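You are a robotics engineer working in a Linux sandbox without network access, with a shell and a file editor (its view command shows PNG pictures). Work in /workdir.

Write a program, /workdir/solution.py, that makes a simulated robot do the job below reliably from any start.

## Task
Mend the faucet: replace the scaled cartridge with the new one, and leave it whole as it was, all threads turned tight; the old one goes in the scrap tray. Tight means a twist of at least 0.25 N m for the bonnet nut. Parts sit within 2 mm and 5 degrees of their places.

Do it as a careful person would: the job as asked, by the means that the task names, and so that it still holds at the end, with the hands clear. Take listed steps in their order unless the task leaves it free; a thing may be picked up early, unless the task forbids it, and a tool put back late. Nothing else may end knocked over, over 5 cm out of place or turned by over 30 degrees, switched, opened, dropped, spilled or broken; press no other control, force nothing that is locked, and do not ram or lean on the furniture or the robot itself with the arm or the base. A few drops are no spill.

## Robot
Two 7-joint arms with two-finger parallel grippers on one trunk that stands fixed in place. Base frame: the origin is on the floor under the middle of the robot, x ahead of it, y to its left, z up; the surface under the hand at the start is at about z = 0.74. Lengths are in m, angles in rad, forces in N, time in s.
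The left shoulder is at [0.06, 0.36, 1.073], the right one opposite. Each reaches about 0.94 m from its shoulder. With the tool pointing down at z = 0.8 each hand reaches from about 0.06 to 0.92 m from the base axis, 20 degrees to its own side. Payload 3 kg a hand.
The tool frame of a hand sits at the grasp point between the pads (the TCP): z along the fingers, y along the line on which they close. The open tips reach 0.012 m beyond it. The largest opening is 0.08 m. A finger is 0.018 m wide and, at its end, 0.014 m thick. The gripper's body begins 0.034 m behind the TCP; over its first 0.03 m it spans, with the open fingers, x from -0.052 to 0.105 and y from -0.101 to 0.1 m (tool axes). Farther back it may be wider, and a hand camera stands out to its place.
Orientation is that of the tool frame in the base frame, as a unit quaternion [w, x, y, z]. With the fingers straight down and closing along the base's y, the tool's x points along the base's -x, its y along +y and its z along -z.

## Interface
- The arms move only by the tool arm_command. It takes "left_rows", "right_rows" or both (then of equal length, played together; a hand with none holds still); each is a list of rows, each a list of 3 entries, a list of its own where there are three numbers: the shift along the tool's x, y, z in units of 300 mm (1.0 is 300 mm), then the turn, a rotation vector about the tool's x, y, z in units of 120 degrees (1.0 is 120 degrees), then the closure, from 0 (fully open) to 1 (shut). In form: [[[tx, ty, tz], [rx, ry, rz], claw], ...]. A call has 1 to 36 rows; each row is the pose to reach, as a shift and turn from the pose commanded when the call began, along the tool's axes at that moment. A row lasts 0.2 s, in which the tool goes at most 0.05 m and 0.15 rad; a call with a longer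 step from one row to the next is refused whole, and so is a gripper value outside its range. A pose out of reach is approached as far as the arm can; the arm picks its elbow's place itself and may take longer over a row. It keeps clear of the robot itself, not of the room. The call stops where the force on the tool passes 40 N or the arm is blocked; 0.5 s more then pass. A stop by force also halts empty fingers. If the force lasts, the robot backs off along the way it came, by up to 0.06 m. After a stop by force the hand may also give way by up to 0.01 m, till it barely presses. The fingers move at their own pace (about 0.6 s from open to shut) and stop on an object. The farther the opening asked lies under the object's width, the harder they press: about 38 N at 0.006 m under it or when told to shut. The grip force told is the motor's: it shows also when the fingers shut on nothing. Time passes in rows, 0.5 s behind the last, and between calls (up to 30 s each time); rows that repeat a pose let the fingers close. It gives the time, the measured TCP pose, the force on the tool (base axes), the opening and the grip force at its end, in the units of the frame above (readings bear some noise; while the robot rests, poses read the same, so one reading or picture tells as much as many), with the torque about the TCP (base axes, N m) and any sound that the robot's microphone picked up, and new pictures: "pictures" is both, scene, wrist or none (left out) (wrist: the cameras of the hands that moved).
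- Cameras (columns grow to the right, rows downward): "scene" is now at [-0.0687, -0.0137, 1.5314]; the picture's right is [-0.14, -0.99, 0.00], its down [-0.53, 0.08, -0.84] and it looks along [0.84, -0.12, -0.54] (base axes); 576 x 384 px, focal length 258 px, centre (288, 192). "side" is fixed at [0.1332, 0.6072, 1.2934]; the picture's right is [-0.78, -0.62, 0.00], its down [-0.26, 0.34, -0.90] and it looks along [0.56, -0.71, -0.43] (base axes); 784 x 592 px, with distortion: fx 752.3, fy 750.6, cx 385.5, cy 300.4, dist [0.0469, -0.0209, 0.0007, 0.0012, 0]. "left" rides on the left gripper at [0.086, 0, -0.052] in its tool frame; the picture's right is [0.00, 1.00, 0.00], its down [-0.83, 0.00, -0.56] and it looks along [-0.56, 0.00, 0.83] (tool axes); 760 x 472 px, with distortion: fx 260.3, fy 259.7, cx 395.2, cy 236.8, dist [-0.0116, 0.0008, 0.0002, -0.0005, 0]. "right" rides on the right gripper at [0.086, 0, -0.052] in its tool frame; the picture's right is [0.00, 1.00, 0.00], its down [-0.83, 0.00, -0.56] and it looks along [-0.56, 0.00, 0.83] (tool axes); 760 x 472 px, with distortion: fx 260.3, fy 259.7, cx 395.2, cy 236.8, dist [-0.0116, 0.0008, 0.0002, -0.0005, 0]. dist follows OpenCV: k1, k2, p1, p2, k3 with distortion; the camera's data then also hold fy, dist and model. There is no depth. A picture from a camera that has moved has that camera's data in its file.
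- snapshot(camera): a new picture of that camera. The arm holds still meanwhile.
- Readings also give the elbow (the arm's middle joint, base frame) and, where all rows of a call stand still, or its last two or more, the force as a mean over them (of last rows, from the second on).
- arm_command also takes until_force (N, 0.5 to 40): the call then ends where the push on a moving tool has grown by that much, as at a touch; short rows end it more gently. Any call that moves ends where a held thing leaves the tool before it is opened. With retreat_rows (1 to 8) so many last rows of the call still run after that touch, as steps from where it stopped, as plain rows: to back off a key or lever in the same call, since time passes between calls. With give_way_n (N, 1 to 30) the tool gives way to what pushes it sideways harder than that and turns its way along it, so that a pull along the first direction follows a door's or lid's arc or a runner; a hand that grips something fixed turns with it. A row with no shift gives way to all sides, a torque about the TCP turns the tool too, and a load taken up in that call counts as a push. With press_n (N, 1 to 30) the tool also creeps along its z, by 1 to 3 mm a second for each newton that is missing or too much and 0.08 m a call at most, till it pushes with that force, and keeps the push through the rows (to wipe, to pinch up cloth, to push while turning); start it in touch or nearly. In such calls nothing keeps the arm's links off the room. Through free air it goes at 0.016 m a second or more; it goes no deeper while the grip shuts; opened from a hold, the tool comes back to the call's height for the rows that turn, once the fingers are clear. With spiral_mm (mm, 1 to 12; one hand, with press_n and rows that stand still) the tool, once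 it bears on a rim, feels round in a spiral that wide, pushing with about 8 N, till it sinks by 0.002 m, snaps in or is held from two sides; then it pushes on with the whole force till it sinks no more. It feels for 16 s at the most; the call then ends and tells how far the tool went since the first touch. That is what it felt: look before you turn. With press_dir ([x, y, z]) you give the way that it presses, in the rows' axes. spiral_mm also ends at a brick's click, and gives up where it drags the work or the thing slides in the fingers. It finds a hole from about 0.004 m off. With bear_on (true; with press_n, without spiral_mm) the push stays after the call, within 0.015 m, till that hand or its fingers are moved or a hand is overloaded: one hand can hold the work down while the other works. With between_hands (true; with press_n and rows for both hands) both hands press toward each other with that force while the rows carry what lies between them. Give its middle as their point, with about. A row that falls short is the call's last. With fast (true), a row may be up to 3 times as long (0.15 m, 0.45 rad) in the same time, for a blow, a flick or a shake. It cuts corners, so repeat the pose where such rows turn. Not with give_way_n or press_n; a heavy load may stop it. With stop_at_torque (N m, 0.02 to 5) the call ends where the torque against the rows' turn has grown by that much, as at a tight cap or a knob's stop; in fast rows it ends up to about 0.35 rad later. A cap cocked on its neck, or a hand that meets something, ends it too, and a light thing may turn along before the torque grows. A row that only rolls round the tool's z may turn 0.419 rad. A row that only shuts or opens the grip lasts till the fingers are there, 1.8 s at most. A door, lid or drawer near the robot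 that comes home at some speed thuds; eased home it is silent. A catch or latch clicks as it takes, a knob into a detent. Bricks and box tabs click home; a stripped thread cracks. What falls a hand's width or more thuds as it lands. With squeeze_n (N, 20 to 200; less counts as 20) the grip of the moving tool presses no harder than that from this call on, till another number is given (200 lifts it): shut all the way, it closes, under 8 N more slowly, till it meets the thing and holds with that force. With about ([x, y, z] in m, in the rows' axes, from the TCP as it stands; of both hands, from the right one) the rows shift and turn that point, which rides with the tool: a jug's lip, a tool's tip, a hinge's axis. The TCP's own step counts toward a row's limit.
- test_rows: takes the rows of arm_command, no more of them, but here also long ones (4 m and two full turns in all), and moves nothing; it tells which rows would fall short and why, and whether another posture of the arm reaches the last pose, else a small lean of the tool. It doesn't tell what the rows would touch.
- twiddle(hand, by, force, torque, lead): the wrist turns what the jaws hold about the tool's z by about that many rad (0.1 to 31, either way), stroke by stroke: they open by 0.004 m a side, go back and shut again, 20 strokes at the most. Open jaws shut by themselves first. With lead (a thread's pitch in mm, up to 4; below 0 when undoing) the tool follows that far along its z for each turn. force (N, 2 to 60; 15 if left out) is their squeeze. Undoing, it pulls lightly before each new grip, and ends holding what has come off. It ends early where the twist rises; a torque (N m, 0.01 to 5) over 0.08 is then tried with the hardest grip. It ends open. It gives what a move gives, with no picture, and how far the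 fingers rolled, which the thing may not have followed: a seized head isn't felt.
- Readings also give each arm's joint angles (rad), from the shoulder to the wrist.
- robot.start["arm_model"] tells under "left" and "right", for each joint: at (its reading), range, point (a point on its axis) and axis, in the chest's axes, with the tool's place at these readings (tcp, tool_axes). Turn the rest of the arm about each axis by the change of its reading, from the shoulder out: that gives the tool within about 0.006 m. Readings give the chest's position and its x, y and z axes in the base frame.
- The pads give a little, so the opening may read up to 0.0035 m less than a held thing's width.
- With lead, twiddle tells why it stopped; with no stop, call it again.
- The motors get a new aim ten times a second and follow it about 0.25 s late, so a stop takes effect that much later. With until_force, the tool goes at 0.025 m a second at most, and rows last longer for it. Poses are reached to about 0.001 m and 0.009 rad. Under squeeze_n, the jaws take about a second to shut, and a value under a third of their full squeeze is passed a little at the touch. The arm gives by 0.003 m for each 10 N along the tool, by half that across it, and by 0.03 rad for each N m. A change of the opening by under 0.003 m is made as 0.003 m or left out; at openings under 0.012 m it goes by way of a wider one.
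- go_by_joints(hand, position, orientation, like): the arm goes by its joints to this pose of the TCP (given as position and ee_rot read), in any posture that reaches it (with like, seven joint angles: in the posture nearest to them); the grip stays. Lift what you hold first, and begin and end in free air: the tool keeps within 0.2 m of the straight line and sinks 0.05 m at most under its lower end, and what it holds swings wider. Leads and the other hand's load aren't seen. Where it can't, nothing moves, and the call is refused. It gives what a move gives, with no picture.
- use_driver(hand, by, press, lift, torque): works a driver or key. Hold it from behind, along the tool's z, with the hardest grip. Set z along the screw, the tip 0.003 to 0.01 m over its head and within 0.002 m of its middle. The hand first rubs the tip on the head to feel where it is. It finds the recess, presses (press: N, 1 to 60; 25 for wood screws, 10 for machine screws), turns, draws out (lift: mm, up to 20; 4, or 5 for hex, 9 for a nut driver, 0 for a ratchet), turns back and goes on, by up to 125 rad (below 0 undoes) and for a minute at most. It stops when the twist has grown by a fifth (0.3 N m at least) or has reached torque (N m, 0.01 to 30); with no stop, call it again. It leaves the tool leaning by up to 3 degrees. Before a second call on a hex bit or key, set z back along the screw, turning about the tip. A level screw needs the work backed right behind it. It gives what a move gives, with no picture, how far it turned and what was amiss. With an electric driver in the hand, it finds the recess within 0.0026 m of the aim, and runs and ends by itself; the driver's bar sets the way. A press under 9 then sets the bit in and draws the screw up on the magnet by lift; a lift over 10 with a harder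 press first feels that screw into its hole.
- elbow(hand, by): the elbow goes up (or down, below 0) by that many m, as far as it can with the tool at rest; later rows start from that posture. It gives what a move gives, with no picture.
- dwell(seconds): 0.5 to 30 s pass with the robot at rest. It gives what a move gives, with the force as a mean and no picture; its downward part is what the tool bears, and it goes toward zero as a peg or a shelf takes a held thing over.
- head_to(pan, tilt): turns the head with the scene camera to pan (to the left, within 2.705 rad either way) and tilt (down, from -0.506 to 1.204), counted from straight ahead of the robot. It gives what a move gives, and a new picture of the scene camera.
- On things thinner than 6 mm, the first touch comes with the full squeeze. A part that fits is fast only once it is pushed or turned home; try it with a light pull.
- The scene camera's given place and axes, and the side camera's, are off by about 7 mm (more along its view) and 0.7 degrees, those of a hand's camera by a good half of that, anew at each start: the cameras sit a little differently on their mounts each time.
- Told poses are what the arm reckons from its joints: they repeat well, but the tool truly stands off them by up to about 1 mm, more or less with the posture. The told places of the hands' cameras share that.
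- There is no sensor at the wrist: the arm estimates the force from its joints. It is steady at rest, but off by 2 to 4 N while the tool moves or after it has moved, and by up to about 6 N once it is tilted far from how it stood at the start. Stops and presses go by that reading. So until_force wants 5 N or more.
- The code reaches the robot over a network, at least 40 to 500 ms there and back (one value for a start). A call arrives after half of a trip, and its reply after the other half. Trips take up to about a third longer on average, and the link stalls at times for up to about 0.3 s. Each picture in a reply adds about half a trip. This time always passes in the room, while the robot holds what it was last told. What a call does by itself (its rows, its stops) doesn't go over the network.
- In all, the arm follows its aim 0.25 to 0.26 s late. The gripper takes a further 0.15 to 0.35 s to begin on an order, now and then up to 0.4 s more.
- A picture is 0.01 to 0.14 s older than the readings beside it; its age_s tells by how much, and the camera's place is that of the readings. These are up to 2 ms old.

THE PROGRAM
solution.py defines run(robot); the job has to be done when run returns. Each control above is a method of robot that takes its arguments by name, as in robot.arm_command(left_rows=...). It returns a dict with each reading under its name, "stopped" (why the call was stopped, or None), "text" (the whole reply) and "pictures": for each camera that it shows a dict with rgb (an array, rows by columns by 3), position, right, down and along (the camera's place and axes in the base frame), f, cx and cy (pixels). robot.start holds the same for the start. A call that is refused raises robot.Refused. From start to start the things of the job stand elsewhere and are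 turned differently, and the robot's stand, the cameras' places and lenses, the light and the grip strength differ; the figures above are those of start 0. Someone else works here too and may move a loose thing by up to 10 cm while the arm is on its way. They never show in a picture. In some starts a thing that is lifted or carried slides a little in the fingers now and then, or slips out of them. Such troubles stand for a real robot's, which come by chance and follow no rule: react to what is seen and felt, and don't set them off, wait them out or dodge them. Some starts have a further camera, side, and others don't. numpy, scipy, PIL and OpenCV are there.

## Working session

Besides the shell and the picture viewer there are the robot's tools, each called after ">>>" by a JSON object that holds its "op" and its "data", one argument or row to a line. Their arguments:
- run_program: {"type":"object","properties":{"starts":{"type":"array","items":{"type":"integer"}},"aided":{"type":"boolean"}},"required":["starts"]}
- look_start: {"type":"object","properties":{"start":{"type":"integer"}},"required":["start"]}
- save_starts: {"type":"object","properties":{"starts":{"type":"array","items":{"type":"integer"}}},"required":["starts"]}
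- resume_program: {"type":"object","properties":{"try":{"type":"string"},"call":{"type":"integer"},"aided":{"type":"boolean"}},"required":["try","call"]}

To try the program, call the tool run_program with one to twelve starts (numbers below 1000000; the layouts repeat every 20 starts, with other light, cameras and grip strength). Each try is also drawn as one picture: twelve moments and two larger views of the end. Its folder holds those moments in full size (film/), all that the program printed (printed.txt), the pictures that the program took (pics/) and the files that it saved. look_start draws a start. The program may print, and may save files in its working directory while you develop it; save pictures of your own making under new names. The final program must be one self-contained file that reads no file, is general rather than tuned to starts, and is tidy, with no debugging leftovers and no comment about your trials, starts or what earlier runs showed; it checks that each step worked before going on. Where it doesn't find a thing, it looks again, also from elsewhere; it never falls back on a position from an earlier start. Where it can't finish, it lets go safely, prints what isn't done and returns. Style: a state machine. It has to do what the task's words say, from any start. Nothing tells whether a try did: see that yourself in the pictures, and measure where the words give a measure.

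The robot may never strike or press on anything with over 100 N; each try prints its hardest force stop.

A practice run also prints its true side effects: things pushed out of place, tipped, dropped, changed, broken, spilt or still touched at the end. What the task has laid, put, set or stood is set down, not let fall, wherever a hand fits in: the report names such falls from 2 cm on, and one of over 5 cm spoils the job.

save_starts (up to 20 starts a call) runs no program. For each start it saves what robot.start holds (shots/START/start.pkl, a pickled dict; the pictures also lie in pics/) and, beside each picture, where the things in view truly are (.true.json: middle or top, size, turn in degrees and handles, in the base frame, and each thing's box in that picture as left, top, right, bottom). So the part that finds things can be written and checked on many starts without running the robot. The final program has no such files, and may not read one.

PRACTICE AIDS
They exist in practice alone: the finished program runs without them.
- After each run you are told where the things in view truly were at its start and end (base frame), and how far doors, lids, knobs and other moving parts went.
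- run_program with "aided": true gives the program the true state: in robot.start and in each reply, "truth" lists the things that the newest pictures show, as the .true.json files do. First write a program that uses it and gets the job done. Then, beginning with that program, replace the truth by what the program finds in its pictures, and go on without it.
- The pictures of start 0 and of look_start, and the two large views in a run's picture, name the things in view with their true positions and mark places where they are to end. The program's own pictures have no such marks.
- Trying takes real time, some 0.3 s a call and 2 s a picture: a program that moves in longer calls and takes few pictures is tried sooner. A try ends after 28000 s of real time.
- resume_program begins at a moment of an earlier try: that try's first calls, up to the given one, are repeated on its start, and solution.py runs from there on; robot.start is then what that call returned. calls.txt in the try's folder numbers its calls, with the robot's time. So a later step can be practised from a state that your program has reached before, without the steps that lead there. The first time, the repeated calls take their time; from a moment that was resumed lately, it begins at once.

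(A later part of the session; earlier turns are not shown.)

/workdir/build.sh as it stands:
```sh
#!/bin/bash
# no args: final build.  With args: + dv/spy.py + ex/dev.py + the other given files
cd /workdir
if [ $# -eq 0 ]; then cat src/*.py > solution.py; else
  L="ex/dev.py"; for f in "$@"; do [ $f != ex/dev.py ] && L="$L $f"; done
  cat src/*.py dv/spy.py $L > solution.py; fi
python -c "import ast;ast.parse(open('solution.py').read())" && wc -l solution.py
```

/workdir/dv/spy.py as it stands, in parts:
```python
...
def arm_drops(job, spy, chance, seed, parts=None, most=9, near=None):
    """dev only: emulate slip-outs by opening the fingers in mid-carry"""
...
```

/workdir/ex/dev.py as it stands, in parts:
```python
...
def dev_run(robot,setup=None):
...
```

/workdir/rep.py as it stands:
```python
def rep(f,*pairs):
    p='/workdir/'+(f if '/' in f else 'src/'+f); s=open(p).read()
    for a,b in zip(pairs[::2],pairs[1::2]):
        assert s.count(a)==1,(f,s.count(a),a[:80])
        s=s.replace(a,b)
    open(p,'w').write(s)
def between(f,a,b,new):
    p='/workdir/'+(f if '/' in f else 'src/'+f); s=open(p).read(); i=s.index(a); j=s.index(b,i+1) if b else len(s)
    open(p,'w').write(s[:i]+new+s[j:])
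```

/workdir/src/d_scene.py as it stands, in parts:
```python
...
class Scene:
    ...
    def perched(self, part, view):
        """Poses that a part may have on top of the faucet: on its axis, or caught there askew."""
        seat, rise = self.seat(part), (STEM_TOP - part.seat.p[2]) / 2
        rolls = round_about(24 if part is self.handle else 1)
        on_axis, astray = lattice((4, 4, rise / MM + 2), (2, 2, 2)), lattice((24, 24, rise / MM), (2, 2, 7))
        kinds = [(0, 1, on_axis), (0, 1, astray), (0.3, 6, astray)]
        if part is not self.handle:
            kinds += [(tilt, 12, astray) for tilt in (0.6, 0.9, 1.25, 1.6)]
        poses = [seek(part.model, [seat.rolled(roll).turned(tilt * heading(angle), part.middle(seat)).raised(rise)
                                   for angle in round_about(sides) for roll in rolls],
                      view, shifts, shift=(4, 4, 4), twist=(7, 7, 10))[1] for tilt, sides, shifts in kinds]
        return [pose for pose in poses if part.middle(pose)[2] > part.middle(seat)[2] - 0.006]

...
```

```bash
cd /workdir && grep -v '^   c' runs/058_start217/log.txt | grep -v 'None 0\.\|survey' | cut -c1-170 | sed -n '12,70p'
```

```text
  refine handle r 0.50 [514.3 -143.3 765.3] yaw -60 tilt 164 ERR mid [-11.1 21.5 -9.7] tilt 164 true 167
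  refine handle r 0.45 [515.0 -147.5 744.9] yaw -66 tilt 4 ERR mid [-12.1 22.2 0.5] tilt 4 true 167
  examine handle [514.3 -143.4 765.4] yaw -59 tilt 164 ERR mid [-11.3 21.4 -9.6] tilt 164 true 167 10.1s
  plan right handle ('[514.5 -144.8 760.6] yaw -25 tilt 0', np.float64(0.066)) 0.4s
  refine handle r 0.48 [511.6 -143.2 766.8] yaw -60 tilt 164 ERR mid [-13.8 21.5 -8.2] tilt 164 true 167
  plan right handle ('[511.8 -144.6 762.0] yaw -26 tilt 0', np.float64(0.066)) 0.2s
  refine handle r 0.50 [512.2 -143.4 766.5] yaw -63 tilt 166 ERR mid [-11.9 22.2 -8.6] tilt 166 true 167
  held handle m 0.57 [0.8 0.0 -5.4] lean -166.0 shift [-0.1 -0.0 -0.7] rot 2 ERR mid [-11.5 23.1 -7.3] tilt 166 true 167
  held handle m 0.50 [0.9 -0.0 -5.5] lean -165.8 shift [0.1 -0.0 -0.1] rot 2 ERR mid [-21.3 15.5 -2.5] tilt 179 true 179
  held handle m 0.48 [-8.7 -0.0 13.2] lean -165.3 shift [-9.6 0.0 18.7] rot 1 ERR mid [-16.8 14.5 -8.4] tilt 179 true 177
  refine handle r 0.53 [480.9 -29.4 765.8] yaw -35 tilt 171 ERR mid [-20.8 15.5 -2.7] tilt 171 true 177
  plan right handle ('[481.1 -29.4 767.7] yaw 55 tilt 43', np.float64(0.066)) 0.5s
  refine handle r 0.68 [481.6 -30.2 765.6] yaw -35 tilt 172 ERR mid [-20.1 13.9 -2.9] tilt 172 true 177
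  plan right handle ('[481.4 -30.2 770.5] yaw 55 tilt 43', np.float64(0.066)) 0.3s
  refine handle r 0.55 [481.5 -29.9 765.5] yaw -34 tilt 173 ERR mid [-20.5 14.4 -3.0] tilt 173 true 177
  held handle m 0.59 [-5.6 -0.0 5.6] lean -134.6 shift [-1.8 -0.0 1.8] rot 4 ERR mid [-21.9 14.8 -5.6] tilt 177 true 177
  held handle m 0.63 [-10.7 -0.0 8.2] lean -119.3 shift [-5.0 0.0 2.6] rot 15 ERR mid [-16.8 23.3 1.7] tilt 85 true 103
  held handle m 0.65 [-10.8 -0.0 8.3] lean -118.5 shift [-0.1 0.0 0.1] rot 1 ERR mid [-17.1 23.4 1.6] tilt 89 true 108
  refine handle r 0.63 [474.9 120.6 759.5] yaw -27 tilt 90 ERR mid [-22.0 12.5 3.5] tilt 90 true 90
  plan right handle ('[475.4 121.5 762.2] yaw 63 tilt 26', np.float64(0.066)) 0.1s
## unwind [0.255, 0.71, 0.457, 2.021, -1.531, 0.052, 1.011]
  refine handle r 0.49 [473.9 118.1 762.0] yaw -25 tilt 92 ERR mid [-23.6 10.3 5.3] tilt 92 true 90
  plan right handle ('[474.4 119.0 764.9] yaw 65 tilt 34', np.float64(0.066)) 0.0s
  refine handle r 0.52 [474.4 119.2 759.4] yaw -26 tilt 93 ERR mid [-23.0 11.3 2.7] tilt 93 true 90
  plan right handle ('[474.8 120.1 762.4] yaw 65 tilt 34', np.float64(0.066)) 0.0s
  refine handle r 0.45 [474.2 119.3 760.2] yaw -26 tilt 92 ERR mid [-23.1 11.4 3.5] tilt 92 true 90
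  held handle m 0.53 [-5.7 0.0 14.3] lean -63.2 shift [-4.8 0.0 11.4] rot 5 ERR mid [-22.2 12.8 2.2] tilt 98 true 95
  held handle m 0.51 [-5.6 0.0 14.2] lean -63.3 shift [0.1 0.0 -0.1] rot 0 ERR mid [-12.1 -22.5 1.6] tilt 29 true 27
  held handle m 0.47 [-6.2 0.0 14.9] lean -55.9 shift [-0.6 0.0 0.7] rot 7 ERR mid [-10.9 -22.7 1.1] tilt 22 true 19
  refine handle r 0.56 [429.1 -69.7 738.9] yaw 77 tilt 0 ERR [-2.4 1.9 -1.1] yaw -2.6 tilt 0.0 true 0
  plan right handle ('[429.1 -69.7 753.4] yaw 77 tilt 0', np.float64(0.066)) 0.0s
  refine handle r 0.70 [431.3 -71.9 739.5] yaw 79 tilt 0 ERR [-0.2 -0.3 -0.5] yaw -0.8 tilt 0.0 true 0
  plan right handle ('[431.3 -71.9 754.0] yaw 79 tilt 0', np.float64(0.066)) 0.0s
  refine handle r 0.67 [431.1 -72.0 740.1] yaw 79 tilt 0 ERR [-0.4 -0.4 0.1] yaw -1.0 tilt 0.0 true 0
  held handle m 0.67 [-1.1 -0.0 14.5] lean -0.5 shift [-1.0 0.0 0.4] rot 2 ERR [0.8 0.4 -0.7] yaw 0.4 tilt 0.9 true 0
  held handle m 0.66 [-0.9 -0.0 14.4] lean -0.7 shift [0.1 0.0 -0.1] rot 1 ERR [0.3 0.5 0.4] yaw -0.3 tilt 0.3 true 1
  faucet True m 0.65 [633.0 -49.3 739.3] yaw 91 tilt 0 ERR [1.0 0.2 -0.7] yaw 0.7 tilt 0.0 true 0
  held handle m 0.67 [-1.2 -0.0 14.5] lean -0.1 shift [-0.3 -0.0 0.1] rot 1 ERR [0.2 1.5 -0.4] yaw -0.5 tilt 0.5 true 1
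  faucet True m 0.66 [632.8 -49.7 739.8] yaw 90 tilt 0 ERR [0.8 -0.2 -0.2] yaw 0.1 tilt 0.0 true 0
  gap 20.8
  held handle m 0.65 [-1.1 -0.0 14.5] lean -0.3 shift [0.1 0.0 0.0] rot 0 ERR [0.1 0.5 0.2] yaw -0.9 tilt 0.2 true 1
  faucet True m 0.68 [632.7 -49.4 739.4] yaw 90 tilt 0 ERR [0.7 0.1 -0.6] yaw 0.5 tilt 0.0 true 0
  gap 1.7
  faucet True m 0.64 [632.9 -49.0 738.0] yaw 90 tilt 0 ERR [0.9 0.5 -2.0] yaw 0.2 tilt 0.0 true 0
  refine handle r 0.71 [632.7 -48.2 873.5] yaw 90 tilt 0 ERR [0.3 0.8 -1.5] yaw -0.7 tilt 0.0 true 0
== INSPECT t 1012.4
  faucet True m 0.65 [631.3 -48.3 738.0] yaw 91 tilt 0 ERR [-0.7 1.2 -2.0] yaw 1.0 tilt 0.0 true 0
  faucet True m 0.64 [631.4 -48.0 738.0] yaw 91 tilt 0 ERR [-0.6 1.5 -2.0] yaw 1.0 tilt 0.0 true 0
  candidates scaled cartridge ['[628.6 -56.6 830.2] yaw -173 tilt 5', '[628.0 281.6 741.2] yaw 167 tilt 1', '[999.8 336.6 773.7] yaw -135 tilt 115', '[823.0 576.8 749.3] 
  refine scaled cartridge r 0.50 [633.7 -53.0 830.1] yaw -175 tilt 11 ERR [4.4 -331.0 86.1] yaw 4.9 tilt 11.1 true 0
  refine scaled cartridge r 0.13 [658.6 -50.5 845.8] yaw -91 tilt 32 ERR [29.3 -328.5 101.8] yaw 88.6 tilt 31.7 true 0
  refine scaled cartridge r 0.27 [637.7 -54.0 863.8] yaw 87 tilt 16 ERR [8.4 -332.0 119.8] yaw -92.5 tilt 16.1 true 0
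  refine scaled cartridge r 0.00 [658.8 -21.6 847.6] yaw 174 tilt 45 ERR [29.5 -299.6 103.6] yaw -5.5 tilt 44.5 true 0
  refine scaled cartridge r 0.35 [636.4 -3.0 858.8] yaw -178 tilt 67 ERR [7.1 -281.0 114.8] yaw 1.8 tilt 67.1 true 0
  refine scaled cartridge r 0.24 [611.5 -90.3 859.1] yaw 11 tilt 48 ERR [-17.8 -368.3 115.1] yaw -168.9 tilt 48.5 true 0
  examine scaled cartridge [633.7 -53.0 830.1] yaw -175 tilt 11 ERR [4.4 -331.0 86.1] yaw 4.9 tilt 11.1 true 0 9.4s
  shows_tray True
  refine scaled cartridge r 0.07 [617.1 -65.7 819.0] yaw 132 tilt 10 ERR [-12.2 -343.7 75.0] yaw -48.4 tilt 9.7 true 0
  faucet True m 0.65 [631.6 -48.4 738.0] yaw 91 tilt 0 ERR [-0.4 1.1 -2.0] yaw 0.9 tilt 0.0 true 0
```

View /workdir/runs/058_start217/film.png

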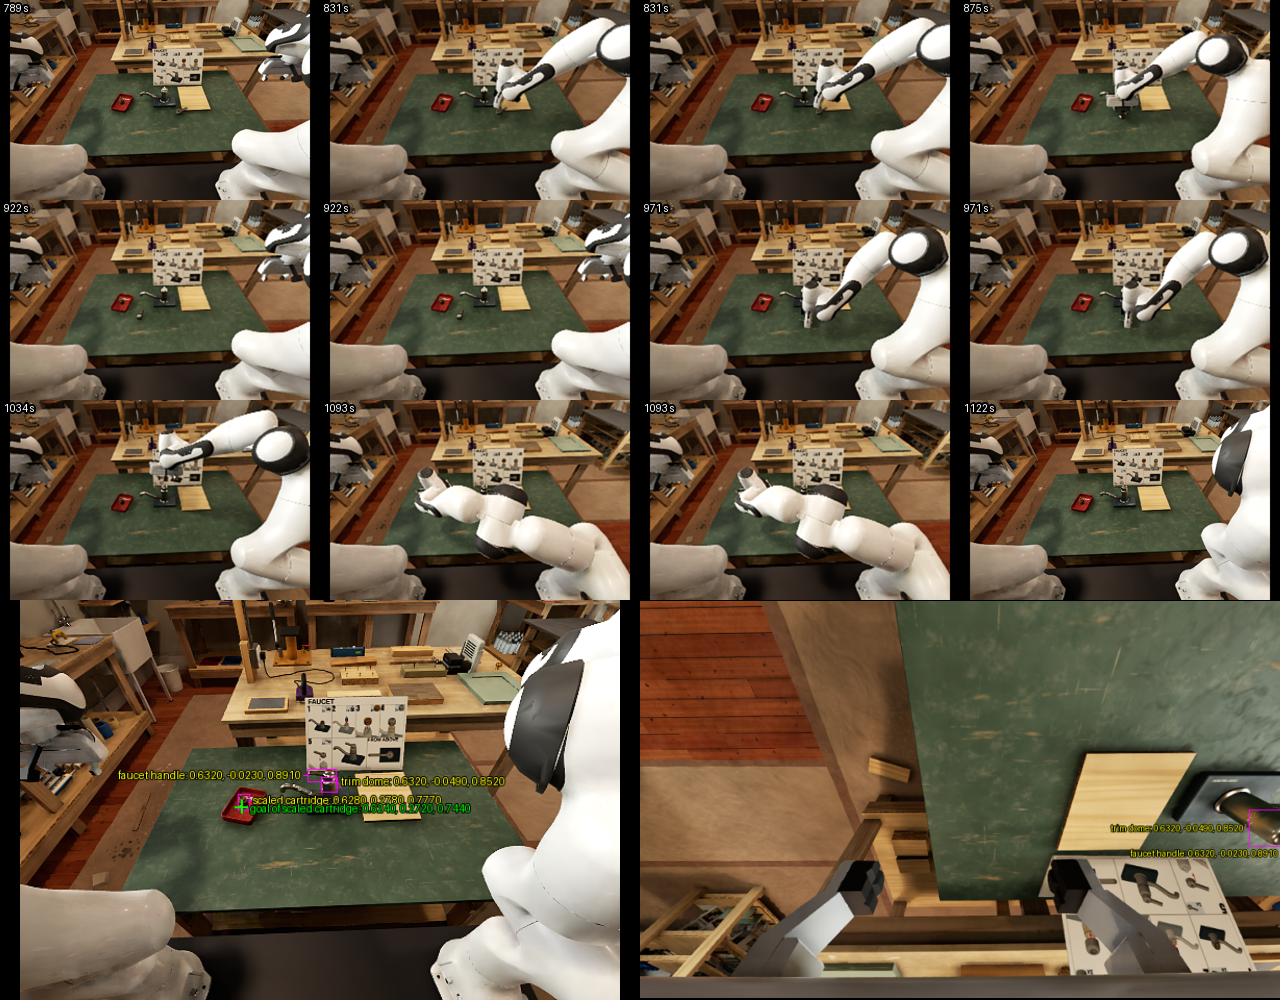

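```bash
cd /workdir && n=$(grep -n 'held handle m 0.57' runs/058_start217/log.txt | head -1 | cut -d: -f1); sed -n "$((n-5)),$((n+20))p" runs/058_start217/log.txt | cut -c1-200; echo ......; grep -v '^   c' runs/058_start217/log.txt | grep -v 'survey' | cut -c1-150 | tail -n 14
```

```text
  refine handle r 0.50 [512.2 -143.4 766.5] yaw -63 tilt 166 ERR mid [-11.9 22.2 -8.6] tilt 166 true 167
   c26 t854 r n1 {'until_force': 12} p[0.5125, -0.1449, 0.7621] j567 [-0.639, 0.389, 1.356] w 0.0659 F[-0.6, -1.2, -0.2] Tz -0.04  
   c27 t856 r n2  p[0.5124, -0.1449, 0.762] j567 [-0.639, 0.389, 1.36] w 0.0418 F[-0.6, -1.1, -0.2] Tz -0.04  
   c28 t858 r n6 {'until_force': 12} p[0.5126, -0.1447, 0.7867] j567 [-0.578, 0.428, 1.311] w 0.0418 F[1.3, -0.6, -3.2] Tz -0.12  
   c29 pic 11 right 
  held handle m 0.57 [0.8 0.0 -5.4] lean -166.0 shift [-0.1 -0.0 -0.7] rot 2 ERR mid [-11.5 23.1 -7.3] tilt 166 true 167
   c30 t860 r n1  p[0.5117, -0.1453, 0.8186] j567 [-0.487, 0.48, 1.248] w 0.0418 F[-0.2, -2.6, -2.4] Tz -0.02  
   c31 t861 r n1  p[0.5131, -0.1441, 0.8193] j567 [-0.487, 0.483, 1.248] w 0.0418 F[-0.4, -0.4, -1.6] Tz -0.11  
   c32 t863 r n8  p[0.4807, -0.0294, 0.8186] j567 [-0.408, 0.805, 0.89] w 0.0418 F[0.7, -2.1, -1.4] Tz -0.04  
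   c33 t865 r n6 {'until_force': 12} p[0.481, -0.0296, 0.7897] j567 [-0.471, 0.764, 0.922] w 0.0418 F[-0.4, -1.9, -1.8] Tz -0.04  
   c34 pic 12 right 
  held handle m 0.50 [0.9 -0.0 -5.5] lean -165.8 shift [0.1 -0.0 -0.1] rot 2 ERR mid [-21.3 15.5 -2.5] tilt 179 true 179
   c35 t867 r n2 {'until_force': 12} p[0.481, -0.0293, 0.7842] j567 [-0.471, 0.766, 0.918] w 0.0418 F[-0.5, -1.5, -2.1] Tz -0.01  
   c36 t869 r n18 {'until_force': 6} p[0.4814, -0.0295, 0.775] j567 [-0.48, 0.754, 0.923] w 0.0405 F[-0.8, -1.0, 1.4] Tz 0.07  stopped in row 6 (right hand): the force on the tool changed by as much a
   c37 pic 13 right 
  held handle m 0.48 [-8.7 -0.0 13.2] lean -165.3 shift [-9.6 0.0 18.7] rot 1 ERR mid [-16.8 14.5 -8.4] tilt 179 true 177
   c38 t871 r n2  p[0.4815, -0.0295, 0.775] j567 [-0.482, 0.754, 0.923] w 0.0644 F[-0.9, -0.9, 1.4] Tz 0.08  
   c39 t872 r n3  p[0.4871, -0.0299, 0.7996] j567 [-0.443, 0.798, 0.897] w 0.0644 F[-1.7, -1.4, -1.2] Tz -0.12  
   c40 t874 r n2  p[0.4873, -0.0291, 0.8242] j567 [-0.401, 0.834, 0.88] w 0.0644 F[0.5, -0.3, -1.9] Tz -0.06  
   c41 t875 r n2  p[0.4873, -0.029, 0.8242] j567 [-0.401, 0.834, 0.88] w 0.0796 F[0.4, -0.1, -2.4] Tz -0.05  
   c42 pic 14 right 
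  refine handle r 0.53 [480.9 -29.4 765.8] yaw -35 tilt 171 ERR mid [-20.8 15.5 -2.7] tilt 171 true 177
  plan right handle None 0.4s
  plan right handle None 0.4s
  plan left handle None 0.4s
  plan right handle ('[481.1 -29.4 767.7] yaw 55 tilt 43', np.float64(0.066)) 0.5s
......
  refine scaled cartridge r 0.32 [644.1 -51.2 851.1] yaw 82 tilt 13 ERR [14.8 -329.2 107.1] yaw -97.6 tilt 12.6 true 0
  refine scaled cartridge r 0.25 [637.8 1.0 856.8] yaw -179 tilt 66 ERR [8.5 -277.0 112.8] yaw 0.8 tilt 65.9 true 0
  refine scaled cartridge r 0.26 [611.6 -90.3 860.1] yaw 32 tilt 45 ERR [-17.7 -368.3 116.1] yaw -147.8 tilt 44.8 true 0
  examine scaled cartridge None None 7.9s
  refine scaled cartridge r 0.70 [629.9 278.2 742.8] yaw -180 tilt 0 ERR [0.6 0.2 -1.2] yaw 0.3 tilt 0.0 true 0
  refine scaled cartridge r 0.69 [629.9 278.2 742.9] yaw 180 tilt 0 ERR [0.6 0.2 -1.1] yaw -0.0 tilt 0.0 true 0
  refine scaled cartridge r 0.37 [624.1 253.2 775.8] yaw -124 tilt 117 ERR [-5.2 -24.8 31.8] yaw 55.9 tilt 117.1 true 0
  refine scaled cartridge r 0.25 [633.4 278.9 751.6] yaw -179 tilt 14 ERR [4.1 0.9 7.6] yaw 1.1 tilt 14.2 true 0
  refine scaled cartridge r 0.70 [629.9 278.2 742.8] yaw -180 tilt 0 ERR [0.6 0.2 -1.2] yaw 0.0 tilt 0.0 true 0
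  refine scaled cartridge r 0.41 [635.6 302.3 750.5] yaw -103 tilt 29 ERR [6.3 24.3 6.5] yaw 77.4 tilt 29.1 true 0
  refine scaled cartridge r 0.33 [627.3 263.9 781.9] yaw -7 tilt 116 ERR [-2.0 -14.1 37.9] yaw 173.0 tilt 115.7 true 0
  examine scaled cartridge [629.9 278.2 742.9] yaw 180 tilt 0 ERR [0.6 0.2 -1.1] yaw -0.0 tilt 0.0 true 0 8.8s
  shows_tray True
## The faucet is mended.
```

```bash
cd /workdir && python - <<'EOF'
from rep import *
rep('d_scene.py','''        """Poses that a part may have on top of the faucet: on its axis, or caught there askew."""
''','''        """Poses that a part may have on top of the faucet: on its axis, or caught there askew."""
        if part is self.old and self.new.seated:
            return []
''')
EOF
cat > ex/drop_handle.py <<'EOF'
def run(robot):
    def setup(job, spy):
        seed = int(1e6 * robot.start['pictures']['right']['rgb'].mean()) % 2**31
        arm_drops(job, spy, lambda p: 0.75, seed, parts=['handle'], most=3)
    dev_run(robot, setup)
EOF
./build.sh ex/drop_handle.py
```

```text
2038 solution.py
```

>>> {"op": "run_program", "data": {
  "starts": [131],
  "aided": true
}}

```text
start 131: the program ran to its end; ended at 1796 s after 515 calls; force stops 0; side effects: none; picture: runs/059_start131/film.png
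truly, at the start (base frame, m): new cartridge middle [0.622, -0.188, 0.785], turned 13.0 degrees; trim dome middle [0.682, -0.049, 0.852], turned -90.0 degrees; faucet handle middle [0.682, -0.023, 0.891], turned -90.0 degrees; scrap tray top [0.672, 0.267, 0.744], turned -108.0 degrees; faucet parts board middle [0.679, -0.299, 0.746], turned -102.0 degrees; scrap tray middle [0.672, 0.267, 0.755], turned -108.0 degrees; old faucet middle [0.682, 0.0, 0.797], turned -90.0 degrees
truly, at the end (base frame, m): new cartridge middle [0.622, -0.188, 0.785], turned 13.0 degrees; trim dome middle [0.682, -0.049, 0.852], turned -90.0 degrees; faucet handle middle [0.129, 0.128, 0.059], turned -12.0 degrees; scaled cartridge middle [0.681, -0.049, 0.858], turned -90.0 degrees; scrap tray top [0.672, 0.267, 0.744], turned -108.0 degrees; old faucet middle [0.682, 0.0, 0.797], turned -90.0 degrees; faucet parts board middle [0.679, -0.299, 0.746], turned -102.0 degrees; faucet leaflet middle [0.958, -0.168, 0.873], turned -91.0 degrees; scrap tray middle [0.672, 0.267, 0.755], turned -108.0 degrees
pull handle off: right hand lost its hold
pull handle off: right arm fell short
pull handle off: handle is not to be found
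pull handle off: right arm fell short
pull handle off: handle is not to be found
pull handle off: handle is not to be found
in travel
    self.route(other, other.rest)
    ~~~~~~~~~~^^^^^^^^^^^^^^^^^^^
  File "solution.py", line 1326, in route
    hand.move(end, CARRY_STEP if hand.held else FREE_STEP)
    ~~~~~~~~~^^^^^^^^^^^^^^^^^^^^^^^^^^^^^^^^^^^^^^^^^^^^^
  File "solution.py", line 1228, in move
    stopped = self.play(self.path(self.aim, goal, step, 0.13), **options)
  File "solution.py", line 1205, in play
    reply = self.robot.arm_command(**self.rows(poses[:count]), **options)
  File "solution.py", line 1934, in f
    if s.calls > 1100 or _time.process_time() > 900: raise RuntimeError('DEV GUARD')
                                                     ^^^^^^^^^^^^^^^^^^^^^^^^^^^^^^^
RuntimeError: DEV GUARD

[t 1796 calls 514 pics 165 cpu 903]
```

```bash
cd /workdir && n=$(grep -n 'EMULATED DROP' runs/059_start131/log.txt | head -1 | cut -d: -f1); sed -n "$((n-12)),$((n+8))p" runs/059_start131/log.txt | cut -c1-190; grep -n '##' runs/059_start131/log.txt | cut -c1-120; grep -n -B6 'fell short' runs/059_start131/log.txt | cut -c1-170 | head -16
```

```text
   c19 t51 r n2  p[0.6808, -0.0487, 0.9383] j567 [-0.326, 1.009, -0.935] w 0.0659 F[-2.1, 0.4, 0.1] Tz 0.11  
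   c20 t52 r n3 {'until_force': 12} p[0.6831, -0.0483, 0.9246] j567 [-0.333, 0.991, -0.925] w 0.0659 F[-3.1, 0.6, 1.0] Tz 0.07  
   c21 t54 r n7 {'until_force': 12} p[0.6826, -0.0498, 0.8887] j567 [-0.351, 0.922, -0.918] w 0.0659 F[-1.7, 0.6, 0.5] Tz 0.09  
   c22 pic 10 right 
  faucet True m 0.71 [683.0 -49.3 740.6] yaw 91 tilt 0 ERR [1.0 0.2 0.6] yaw 0.7 tilt 0.0 true 0
   c23 t56 r n1 {'until_force': 12} p[0.6828, -0.0498, 0.8902] j567 [-0.349, 0.923, -0.918] w 0.0659 F[-1.4, 0.3, 1.1] Tz 0.08  
   c24 t58 r n2  p[0.6825, -0.0498, 0.8902] j567 [-0.349, 0.925, -0.918] w 0.0422 F[-5.2, -0.9, 1.1] Tz 0.09  
   c25 t61 r n13  p[0.6834, -0.0494, 0.9033] j567 [-0.34, 0.946, -0.923] w 0.0422 F[-2.5, -1.4, 0.8] Tz 0.05 pop 
   c26 t62 r n4 {'until_force': 12} p[0.682, -0.0495, 0.9197] j567 [-0.328, 0.972, -0.929] w 0.0422 F[-1.5, -0.3, -1.7] Tz -0.06  
   c27 pic 11 right 
  held handle m 0.70 [-1.5 0.0 15.0] lean -0.9 shift [-1.1 0.0 0.4] rot 2 ERR [0.9 1.4 0.6] yaw -1.5 tilt 0.5 true 0
   c28 t63 r n1  p[0.6819, -0.0495, 0.9201] j567 [-0.328, 0.974, -0.93] w 0.0422 F[-1.9, 0.7, -1.8] Tz -0.08  
## EMULATED DROP handle [0.5742, -0.0501, 0.9197]
   c29 t67 r n8  p[0.5742, -0.0501, 0.9197] j567 [-0.267, 0.794, -0.85] w 0.0 F[-1.0, -0.6, 1.1] Tz 0.06 thud EMULATED: the held thing left the tool
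   c30 t69 r n4  p[0.5742, -0.0501, 0.9197] j567 [-0.267, 0.794, -0.85] w 0.0 F[-0.9, -0.6, 0.9] Tz 0.06  
## Trying to pull the handle off: the right hand lost its hold
== RECOVER t 68.6
   c31 t70 r n2  p[0.5742, -0.0501, 0.9197] j567 [-0.267, 0.794, -0.85] w 0.0241 F[-1.0, -0.6, 1.0] Tz 0.06  
   c32 t71 r n3  p[0.574, -0.0504, 0.9447] j567 [-0.234, 0.843, -0.873] w 0.0241 F[-1.8, -0.5, 0.8] Tz 0.02  
   c33 t72 r n2  p[0.5736, -0.0502, 0.9698] j567 [-0.202, 0.894, -0.894] w 0.0241 F[-0.4, 1.6, 1.1] Tz 0.03  
   c34 t74 r n2  p[0.5736, -0.0502, 0.9701] j567 [-0.201, 0.894, -0.894] w 0.0799 F[-0.7, 1.7, 1.0] Tz 0.04  
50:## EMULATED DROP handle [0.5742, -0.0501, 0.9197]
53:## Trying to pull the handle off: the right hand lost its hold
131:## unwind [-0.182, 0.705, 1.1, 2.1, -0.852, 0.876, -0.063]
180:## Trying to pull the handle off: the right arm fell short
184:## unwind [-0.681, -1.716, 1.393, 3.03, 1.37, 1.796, -0.41]
317:## unwind [-0.119, -0.623, 1.175, 2.997, 1.004, 0.693, -0.045]
328:## unwind [1.515, -0.557, -1.075, 3.011, -0.916, 0.628, -0.019]
422:## Trying to pull the handle off: the handle is not to be found
497:## unwind [-0.148, 0.653, 1.07, 2.128, -0.796, 0.84, -0.086]
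555:## Trying to pull the handle off: the right arm fell short
559:## unwind [-0.386, -1.712, 1.534, 3.033, 1.538, 1.723, -0.853]
673:## unwind [-1.241, -0.571, 2.131, 2.173, 0.714, 0.777, 0.129]
704:## unwind [-1.627, -0.627, 2.047, 2.222, 0.829, 0.791, 0.117]
773:## Trying to pull the handle off: the handle is not to be found
884:## unwind [0.091, -0.452, 0.853, 3.032, 0.71, 0.532, -1.087]
985:## Trying to pull the handle off: the handle is not to be found
174-  faucet True m 0.74 [678.7 -49.1 740.6] yaw 90 tilt 0 
175-  survey tray [669.4 265.6 740.5] yaw 72 tilt 0 board [676.1 -298.1 740.5] yaw 78 tilt 0 leaflet [861.2 -154.8 740.6] yaw -1 tilt 0
176-  candidates handle ['[662.0 -23.7 882.2] yaw 104 tilt 22', '[268.6 -256.5 766.3] yaw 164 tilt 95', '[278.8 -159.6 743.7] yaw 88 tilt 4', '[268.9 -39.8 769.7] yaw 172
177-   c95 t304 r n9  p[0.2864, -0.2819, 0.907] j567 [1.368, 1.796, -0.414] w 0.0799 F[-2.5, -0.3, -0.8] Tz -0.04  
178-   c96 t305 r n2  p[0.2863, -0.2807, 0.9058] j567 [1.37, 1.796, -0.41] w 0.0799 F[-2.4, -0.3, -0.2] Tz -0.02  
179-   c97 t306 r n2  p[0.2863, -0.2807, 0.9058] j567 [1.37, 1.796, -0.41] w 0.0799 F[-2.3, -0.3, -0.2] Tz -0.02  
180:## Trying to pull the handle off: the right arm fell short
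--
549-  refine handle r 0.32 [259.2 -158.8 746.3] yaw -89 tilt 0 ERR mid [130.2 -286.8 702.9] tilt 0 true 177
550-  examine handle None None 7.5s
551-   c279 t946 r n1  p[0.2791, -0.1692, 0.8796] j567 [0.661, 0.536, -1.049] w 0.0799 F[-1.6, 2.8, 0.9] Tz 0.03  
552-   c280 t948 r n12  p[0.2699, -0.2099, 0.8804] j567 [1.555, 1.728, -0.96] w 0.0799 F[-1.2, 1.0, 1.1] Tz -0.03  
553-   c281 t949 r n7  p[0.2706, -0.213, 0.8808] j567 [1.545, 1.728, -0.911] w 0.0799 F[-2.4, 0.4, -0.5] Tz 0.07  
554-   c282 t950 r n7  p[0.2709, -0.2155, 0.8807] j567 [1.538, 1.723, -0.853] w 0.0799 F[-2.0, 1.2, -0.1] Tz 0.07  
555:## Trying to pull the handle off: the right arm fell short
```

>>> {"op": "run_program", "data": {
  "starts": [132,133,134,135,136,137,138,139,140,141],
  "aided": true
}}

```text
start 132: the program ran to its end; ended at 877 s after 422 calls; force stops 0; side effects: none; picture: runs/060_start132/film.png
truly, at the start (base frame, m): new cartridge middle [0.803, -0.242, 0.785], turned 120.0 degrees; trim dome middle [0.732, -0.049, 0.852], turned -90.0 degrees; faucet handle middle [0.732, -0.023, 0.891], turned -90.0 degrees; scrap tray top [0.729, 0.224, 0.744], turned -85.0 degrees; faucet parts board middle [0.742, -0.274, 0.746], turned -93.0 degrees
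truly, at the end (base frame, m): new cartridge middle [0.73, -0.049, 0.858], turned -90.0 degrees; trim dome middle [0.732, -0.049, 0.852], turned -90.0 degrees; faucet handle middle [0.732, -0.023, 0.891], turned -90.0 degrees; scaled cartridge middle [0.724, 0.223, 0.777], turned -120.0 degrees; scrap tray top [0.729, 0.224, 0.744], turned -85.0 degrees
pull handle off: right hand lost its hold
put new cartridge in: new cartridge does not go onto faucet
The faucet is mended.
[t 877 calls 421 pics 93 cpu 100]

start 133: the program ran to its end; ended at 878 s after 405 calls; force stops 0; side effects: none; picture: runs/060_start133/film.png
truly, at the start (base frame, m): new cartridge middle [0.702, -0.403, 0.785], turned -32.0 degrees; trim dome middle [0.632, -0.099, 0.852], turned -90.0 degrees; faucet handle middle [0.632, -0.073, 0.891], turned -90.0 degrees; scrap tray top [0.674, 0.229, 0.744], turned -64.0 degrees; scrap tray middle [0.674, 0.229, 0.755], turned -64.0 degrees; old faucet middle [0.632, -0.05, 0.797], turned -90.0 degrees; faucet parts board middle [0.65, -0.31, 0.746], turned -88.0 degrees; faucet leaflet middle [0.907, -0.294, 0.873], turned -87.0 degrees
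truly, at the end (base frame, m): new cartridge middle [0.631, -0.099, 0.858], turned -90.0 degrees; trim dome middle [0.632, -0.099, 0.852], turned -92.0 degrees; faucet handle middle [0.633, -0.073, 0.891], turned -91.0 degrees; scaled cartridge middle [0.671, 0.232, 0.777], turned -90.0 degrees; scrap tray top [0.674, 0.229, 0.744], turned -64.0 degrees
pull handle off: right hand lost its hold
press trim dome on: trim dome does not sit in its place
The faucet is mended.
[t 878 calls 404 pics 86 cpu 86]

start 134: the program ran to its end; ended at 849 s after 434 calls; force stops 0; side effects: none; picture: runs/060_start134/film.png
truly, at the start (base frame, m): new cartridge middle [0.736, -0.269, 0.785], turned -141.0 degrees; trim dome middle [0.632, -0.049, 0.852], turned -90.0 degrees; faucet handle middle [0.632, -0.023, 0.891], turned -90.0 degrees; scrap tray top [0.639, 0.254, 0.744], turned -95.0 degrees; scrap tray middle [0.639, 0.254, 0.755], turned -95.0 degrees; old faucet middle [0.632, 0.0, 0.797], turned -90.0 degrees
truly, at the end (base frame, m): new cartridge middle [0.63, -0.049, 0.858], turned -89.0 degrees; trim dome middle [0.632, -0.049, 0.852], turned -91.0 degrees; faucet handle middle [0.632, -0.023, 0.891], turned -91.0 degrees; scaled cartridge middle [0.641, 0.256, 0.777], turned -90.0 degrees; scrap tray top [0.639, 0.254, 0.744], turned -95.0 degrees
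pull handle off: right hand lost its hold
press handle on: right hand lost its hold
press handle on: right hand lost its hold
The faucet is mended.
[t 848 calls 431 pics 91 cpu 132]

start 135: the program ran to its end; ended at 897 s after 456 calls; force stops 1, the hardest at 40 N; side effects: none; picture: runs/060_start135/film.png
truly, at the start (base frame, m): new cartridge middle [0.668, -0.241, 0.785], turned 172.0 degrees; trim dome middle [0.732, -0.049, 0.852], turned -90.0 degrees; faucet handle middle [0.732, -0.023, 0.891], turned -90.0 degrees; scrap tray top [0.772, 0.248, 0.744], turned -114.0 degrees; scrap tray middle [0.772, 0.248, 0.755], turned -114.0 degrees; old faucet middle [0.732, 0.0, 0.797], turned -90.0 degrees
truly, at the end (base frame, m): new cartridge middle [0.73, -0.049, 0.858], turned -90.0 degrees; trim dome middle [0.732, -0.049, 0.852], turned -91.0 degrees; faucet handle middle [0.732, -0.023, 0.891], turned -91.0 degrees; scaled cartridge middle [0.773, 0.246, 0.777], turned -90.0 degrees; scrap tray top [0.772, 0.248, 0.744], turned -114.0 degrees
pull handle off: right hand lost its hold
put new cartridge in: fingers missed new cartridge
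press handle on: right hand lost its hold
The faucet is mended.
[t 897 calls 454 pics 98 cpu 155]

start 136: the program ran to its end; ended at 783 s after 407 calls; force stops 0; side effects: none; picture: runs/060_start136/film.png
truly, at the start (base frame, m): new cartridge middle [0.591, -0.142, 0.785], turned -138.0 degrees; trim dome middle [0.632, 0.051, 0.852], turned -90.0 degrees; faucet handle middle [0.632, 0.077, 0.891], turned -90.0 degrees; scrap tray top [0.707, 0.386, 0.744], turned -51.0 degrees; scrap tray middle [0.707, 0.386, 0.755], turned -51.0 degrees; faucet parts board middle [0.664, -0.197, 0.746], turned -98.0 degrees; old faucet middle [0.632, 0.1, 0.797], turned -90.0 degrees
truly, at the end (base frame, m): new cartridge middle [0.63, 0.051, 0.858], turned -91.0 degrees; trim dome middle [0.632, 0.051, 0.852], turned -89.0 degrees; faucet handle middle [0.633, 0.077, 0.891], turned -92.0 degrees; scaled cartridge middle [0.706, 0.386, 0.777], turned -89.0 degrees; scrap tray top [0.707, 0.386, 0.744], turned -51.0 degrees
pull handle off: right hand lost its hold
press handle on: right hand lost its hold
The faucet is mended.
[t 783 calls 405 pics 85 cpu 125]

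start 137: the program ran to its end; ended at 2216 s after 763 calls; force stops 0; side effects: faucet handle is still touched; picture: runs/060_start137/film.png
truly, at the start (base frame, m): new cartridge middle [0.646, -0.259, 0.785], turned -40.0 degrees; trim dome middle [0.632, -0.049, 0.852], turned -90.0 degrees; faucet handle middle [0.632, -0.023, 0.891], turned -90.0 degrees; scrap tray top [0.623, 0.272, 0.744], turned -106.0 degrees; faucet parts board middle [0.661, -0.277, 0.746], turned -90.0 degrees; old faucet middle [0.632, 0.0, 0.797], turned -90.0 degrees; scrap tray middle [0.623, 0.272, 0.755], turned -106.0 degrees
truly, at the end (base frame, m): new cartridge middle [0.63, -0.049, 0.858], turned -90.0 degrees; trim dome middle [0.632, -0.049, 0.852], turned -87.0 degrees; faucet handle middle [0.175, -0.024, 0.059], turned -116.0 degrees; scaled cartridge middle [0.622, 0.273, 0.777], turned -90.0 degrees; scrap tray top [0.623, 0.272, 0.744], turned -106.0 degrees; old faucet middle [0.632, 0.0, 0.797], turned -90.0 degrees; faucet parts board middle [0.661, -0.277, 0.746], turned -90.0 degrees; faucet leaflet middle [0.919, -0.178, 0.873], turned -92.0 degrees; scrap tray middle [0.623, 0.272, 0.755], turned -106.0 degrees
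truly, parts that move: banding iron switch turns from 0 (shut) to 48 (open) degrees: -0 at the start, -0 to -0 on the way, -0 at the end
pull handle off: right hand lost its hold
pull handle off: handle is not to be found
press handle on: there is no way to take handle
press handle on: handle is not to be found
press handle on: there is no way to take handle
press handle on: handle is not to be found
in travel
    self.route(other, other.rest)
    ~~~~~~~~~~^^^^^^^^^^^^^^^^^^^
  File "solution.py", line 1326, in route
    hand.move(end, CARRY_STEP if hand.held else FREE_STEP)
    ~~~~~~~~~^^^^^^^^^^^^^^^^^^^^^^^^^^^^^^^^^^^^^^^^^^^^^
  File "solution.py", line 1228, in move
    stopped = self.play(self.path(self.aim, goal, step, 0.13), **options)
  File "solution.py", line 1205, in play
    reply = self.robot.arm_command(**self.rows(poses[:count]), **options)
  File "solution.py", line 1934, in f
    if s.calls > 1100 or _time.process_time() > 900: raise RuntimeError('DEV GUARD')
                                                     ^^^^^^^^^^^^^^^^^^^^^^^^^^^^^^^
RuntimeError: DEV GUARD

[t 2215 calls 762 pics 210 cpu 905]

start 138: the program ran to its end; ended at 926 s after 460 calls; force stops 0; side effects: none; picture: runs/060_start138/film.png
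truly, at the start (base frame, m): new cartridge middle [0.854, -0.384, 0.768], turned 89.0 degrees; trim dome middle [0.682, -0.099, 0.852], turned -90.0 degrees; faucet handle middle [0.682, -0.073, 0.891], turned -90.0 degrees; scrap tray top [0.704, 0.237, 0.744], turned -105.0 degrees; old faucet middle [0.682, -0.05, 0.797], turned -90.0 degrees; faucet parts board middle [0.683, -0.375, 0.746], turned -79.0 degrees; scrap tray middle [0.704, 0.237, 0.755], turned -105.0 degrees
truly, at the end (base frame, m): new cartridge middle [0.681, -0.1, 0.858], turned -90.0 degrees; trim dome middle [0.682, -0.099, 0.852], turned -89.0 degrees; faucet handle middle [0.682, -0.073, 0.891], turned -90.0 degrees; scaled cartridge middle [0.702, 0.238, 0.777], turned -90.0 degrees; scrap tray top [0.704, 0.237, 0.744], turned -105.0 degrees
press handle on: right hand lost its hold
press handle on: right hand lost its hold
The faucet is mended.
[t 926 calls 458 pics 101 cpu 101]

start 139: the program ran to its end; ended at 1027 s after 520 calls; force stops 0; side effects: none; picture: runs/060_start139/film.png
truly, at the start (base frame, m): new cartridge middle [0.674, -0.266, 0.785], turned 7.0 degrees; trim dome middle [0.732, -0.049, 0.852], turned -90.0 degrees; faucet handle middle [0.732, -0.023, 0.891], turned -90.0 degrees; scrap tray top [0.812, 0.279, 0.744], turned -107.0 degrees; faucet parts board middle [0.74, -0.297, 0.746], turned -91.0 degrees; old faucet middle [0.732, 0.0, 0.797], turned -90.0 degrees
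truly, at the end (base frame, m): new cartridge middle [0.731, -0.049, 0.858], turned -90.0 degrees; trim dome middle [0.732, -0.049, 0.852], turned -81.0 degrees; faucet handle middle [0.731, -0.023, 0.891], turned -89.0 degrees; scaled cartridge middle [0.81, 0.281, 0.777], turned -90.0 degrees; scrap tray top [0.812, 0.279, 0.744], turned -107.0 degrees
pull handle off: right hand lost its hold
put new cartridge in: right hand lost its hold
press trim dome on: right hand lost its hold
press handle on: right hand lost its hold
press handle on: right hand lost its hold
The faucet is mended.
[t 1027 calls 517 pics 108 cpu 162]

start 140: the program ran to its end; ended at 868 s after 479 calls; force stops 0; side effects: none; picture: runs/060_start140/film.png
truly, at the start (base frame, m): new cartridge middle [0.633, -0.238, 0.785], turned -165.0 degrees; trim dome middle [0.632, -0.099, 0.852], turned -90.0 degrees; faucet handle middle [0.632, -0.073, 0.891], turned -90.0 degrees; scrap tray top [0.707, 0.223, 0.744], turned -83.0 degrees; old faucet middle [0.632, -0.05, 0.797], turned -90.0 degrees; faucet parts board middle [0.64, -0.328, 0.746], turned -97.0 degrees; scrap tray middle [0.707, 0.223, 0.755], turned -83.0 degrees
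truly, at the end (base frame, m): new cartridge middle [0.631, -0.099, 0.858], turned -90.0 degrees; trim dome middle [0.632, -0.099, 0.852], turned -90.0 degrees; faucet handle middle [0.632, -0.073, 0.891], turned -91.0 degrees; scaled cartridge middle [0.705, 0.221, 0.777], turned -90.0 degrees; scrap tray top [0.707, 0.223, 0.744], turned -83.0 degrees
pull handle off: right hand lost its hold
press handle on: right hand lost its hold
press handle on: right hand lost its hold
The faucet is mended.
[t 868 calls 476 pics 101 cpu 144]

start 141: the program ran to its end; ended at 821 s after 412 calls; force stops 0; side effects: none; picture: runs/060_start141/film.png
truly, at the start (base frame, m): new cartridge middle [0.589, -0.225, 0.785], turned 111.0 degrees; trim dome middle [0.682, -0.099, 0.852], turned -90.0 degrees; faucet handle middle [0.682, -0.073, 0.891], turned -90.0 degrees; scrap tray top [0.679, 0.245, 0.744], turned -106.0 degrees; old faucet middle [0.682, -0.05, 0.797], turned -90.0 degrees; scrap tray middle [0.679, 0.245, 0.755], turned -106.0 degrees; faucet parts board middle [0.693, -0.317, 0.746], turned -85.0 degrees
truly, at the end (base frame, m): new cartridge middle [0.681, -0.099, 0.858], turned -91.0 degrees; trim dome middle [0.682, -0.099, 0.852], turned -91.0 degrees; faucet handle middle [0.682, -0.073, 0.891], turned -89.0 degrees; scaled cartridge middle [0.679, 0.245, 0.777], turned -90.0 degrees; scrap tray top [0.679, 0.245, 0.744], turned -106.0 degrees
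pull handle off: right hand lost its hold
press handle on: right hand lost its hold
The faucet is mended.
[t 821 calls 410 pics 88 cpu 128]
```

```bash
cd /workdir; for s in 059_start131 060_start13{2,3,4,5,6,7,9} 060_start14{0,1}; do L=runs/$s/log.txt; echo "$s $(grep -m1 'FIND faucet' $L | cut -c20-45) $(grep -m1 'EMULATED DROP' $L | cut -c18-) -> $(grep 'examine handle \[' $L | head -1 | cut -c18-62)"; done; echo; L=runs/060_start135/log.txt; n=$(grep -n 'passed 40\|40 N' $L | head -1 | cut -d: -f1); grep -n 'stopped in' $L | grep -v 'changed by as much\|torque' | cut -c1-220
```

```text
059_start131 [681.0 -48.9 738.6] yaw 91 handle [0.5742, -0.0501, 0.9197] -> 
060_start132 [734.0 -49.6 737.7] yaw 91 handle [0.5845, -0.0504, 0.8068] -> [597.1 22.5 740.0] yaw 95 tilt 0 ERR [0.2 -0.
060_start133 [631.2 -99.7 739.4] yaw 91 handle [0.4916, -0.1017, 0.8359] -> [502.7 -104.1 740.9] yaw 91 tilt 0 ERR [0.7 -
060_start134 [631.5 -49.6 738.6] yaw 91 handle [0.4845, -0.0486, 0.8212] -> [493.5 -51.1 741.4] yaw 88 tilt 0 ERR [-0.1 -
060_start135 [730.5 -49.3 737.7] yaw 91 handle [0.6569, -0.051, 0.9195] -> [484.3 -131.4 758.9] yaw -154 tilt 92 ERR mid
060_start136 [633.3 50.4 739.1] yaw 90  handle [0.4843, 0.0506, 0.8075] -> [531.2 49.8 739.2] yaw 84 tilt 0 ERR [1.4 -0.
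060_start137 [631.2 -49.0 738.6] yaw 91 handle [0.5086, -0.0496, 0.9203] -> [881.3 40.3 769.7] yaw -3 tilt 77 ERR mid [70
060_start139 [732.0 -47.3 738.6] yaw 91 handle [0.5857, -0.0479, 0.8211] -> [603.1 -42.2 739.7] yaw 60 tilt 0 ERR [-1.5 0
060_start140 [633.0 -98.8 739.2] yaw 90 handle [0.483, -0.0986, 0.8067] -> [490.7 -64.2 761.2] yaw 95 tilt 91 ERR mid [2
060_start141 [680.6 -101.0 739.0] yaw 9 handle [0.5293, -0.1022, 0.8074] -> [521.2 -71.2 738.4] yaw 98 tilt 0 ERR [0.6 -0

307:   c205 t462 r n2  p[0.6943, -0.3073, 0.812] j567 [-0.302, 0.661, 0.419] w 0.0209 F[1.6, 0.5, 1.8] Tz -0.12  stopped in row 1 (right hand): the force on the tool passed its limit at 40
```

```bash
cd /workdir && L=runs/060_start135/log.txt; n=$(grep -n 'fingers missed' $L | head -1 | cut -d: -f1); sed -n "$((n-22)),$((n+3))p" $L | cut -c1-200
```

```text
   c196 pic 46 right 
   c197 t443 r n10  p[0.6914, -0.3176, 0.889] j567 [-0.34, 0.801, -0.393] w 0.08 F[1.9, 1.1, 1.8] Tz -0.28  
   c198 pic 47 right 
  refine new cartridge r 0.68 [692.6 -307.2 751.7] yaw 83 tilt 0 ERR [-1.2 0.0 -0.3] yaw 1.3 tilt 0.0 true 0
  refine new cartridge r 0.68 [692.6 -307.3 751.7] yaw 84 tilt 0 ERR [-1.2 0.0 -0.3] yaw 1.5 tilt 0.0 true 0
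  refine new cartridge r 0.19 [706.6 -314.2 759.5] yaw 56 tilt 27 ERR [12.8 -6.9 7.5] yaw -26.3 tilt 27.2 true 0
  refine new cartridge r 0.07 [670.7 -297.1 784.0] yaw 135 tilt 115 ERR [-23.2 10.2 32.0] yaw 52.8 tilt 115.1 true 0
  refine new cartridge r 0.68 [692.6 -307.2 751.7] yaw 84 tilt 0 ERR [-1.2 0.0 -0.3] yaw 1.6 tilt 0.0 true 0
  refine new cartridge r 0.35 [703.8 -295.1 760.1] yaw -33 tilt 30 ERR [10.0 12.2 8.1] yaw -114.6 tilt 29.9 true 0
  refine new cartridge r 0.24 [677.9 -316.8 782.4] yaw -143 tilt 111 ERR [-15.9 -9.5 30.4] yaw 135.1 tilt 111.0 true 0
  examine new cartridge [692.6 -307.3 751.7] yaw 84 tilt 0 ERR [-1.2 0.0 -0.3] yaw 1.5 tilt 0.0 true 0 9.4s
  plan right new cartridge ('[692.6 -307.3 813.2] yaw -6 tilt 0', np.float64(0.033)) 0.0s
   c199 t455 r n7  p[0.692, -0.307, 0.8626] j567 [-0.269, 0.74, 0.372] w 0.08 F[-0.2, -0.4, 0.0] Tz -0.44  
   c200 pic 48 right 
  refine new cartridge r 0.70 [693.9 -307.3 750.5] yaw 82 tilt 0 ERR [0.1 0.0 -1.5] yaw -0.2 tilt 0.0 true 0
  plan right new cartridge ('[693.9 -307.3 812.0] yaw -8 tilt 0', np.float64(0.033)) 0.1s
   c201 t457 r n2  p[0.6921, -0.3072, 0.8629] j567 [-0.269, 0.74, 0.368] w 0.0328 F[0.2, 0.0, -0.2] Tz -0.48  
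   c202 t458 r n4 {'until_force': 12} p[0.6936, -0.3076, 0.8475] j567 [-0.284, 0.721, 0.408] w 0.0328 F[2.4, 1.6, 0.3] Tz -0.32  
   c203 t460 r n8 {'until_force': 12} p[0.6943, -0.307, 0.812] j567 [-0.3, 0.661, 0.415] w 0.0328 F[1.2, 0.5, 0.6] Tz -0.23  
   c204 pic 49 right 
  refine new cartridge r 0.67 [693.8 -307.3 750.6] yaw 82 tilt 0 ERR [0.0 -0.0 -1.4] yaw -0.3 tilt 0.0 true 0
   c205 t462 r n2  p[0.6943, -0.3073, 0.812] j567 [-0.302, 0.661, 0.419] w 0.0209 F[1.6, 0.5, 1.8] Tz -0.12  stopped in row 1 (right hand): the force on the tool passed its limit at 40
## Trying to put the new cartridge in: the fingers missed the new cartridge
== RECOVER t 462.4
   c206 t464 r n2  p[0.6944, -0.3074, 0.812] j567 [-0.302, 0.661, 0.419] w 0.0449 F[1.3, 0.4, 0.4] Tz -0.2  
   c207 t465 r n3  p[0.6943, -0.307, 0.8374] j567 [-0.279, 0.702, 0.405] w 0.0449 F[0.8, 1.6, 0.3] Tz -0.22  
```

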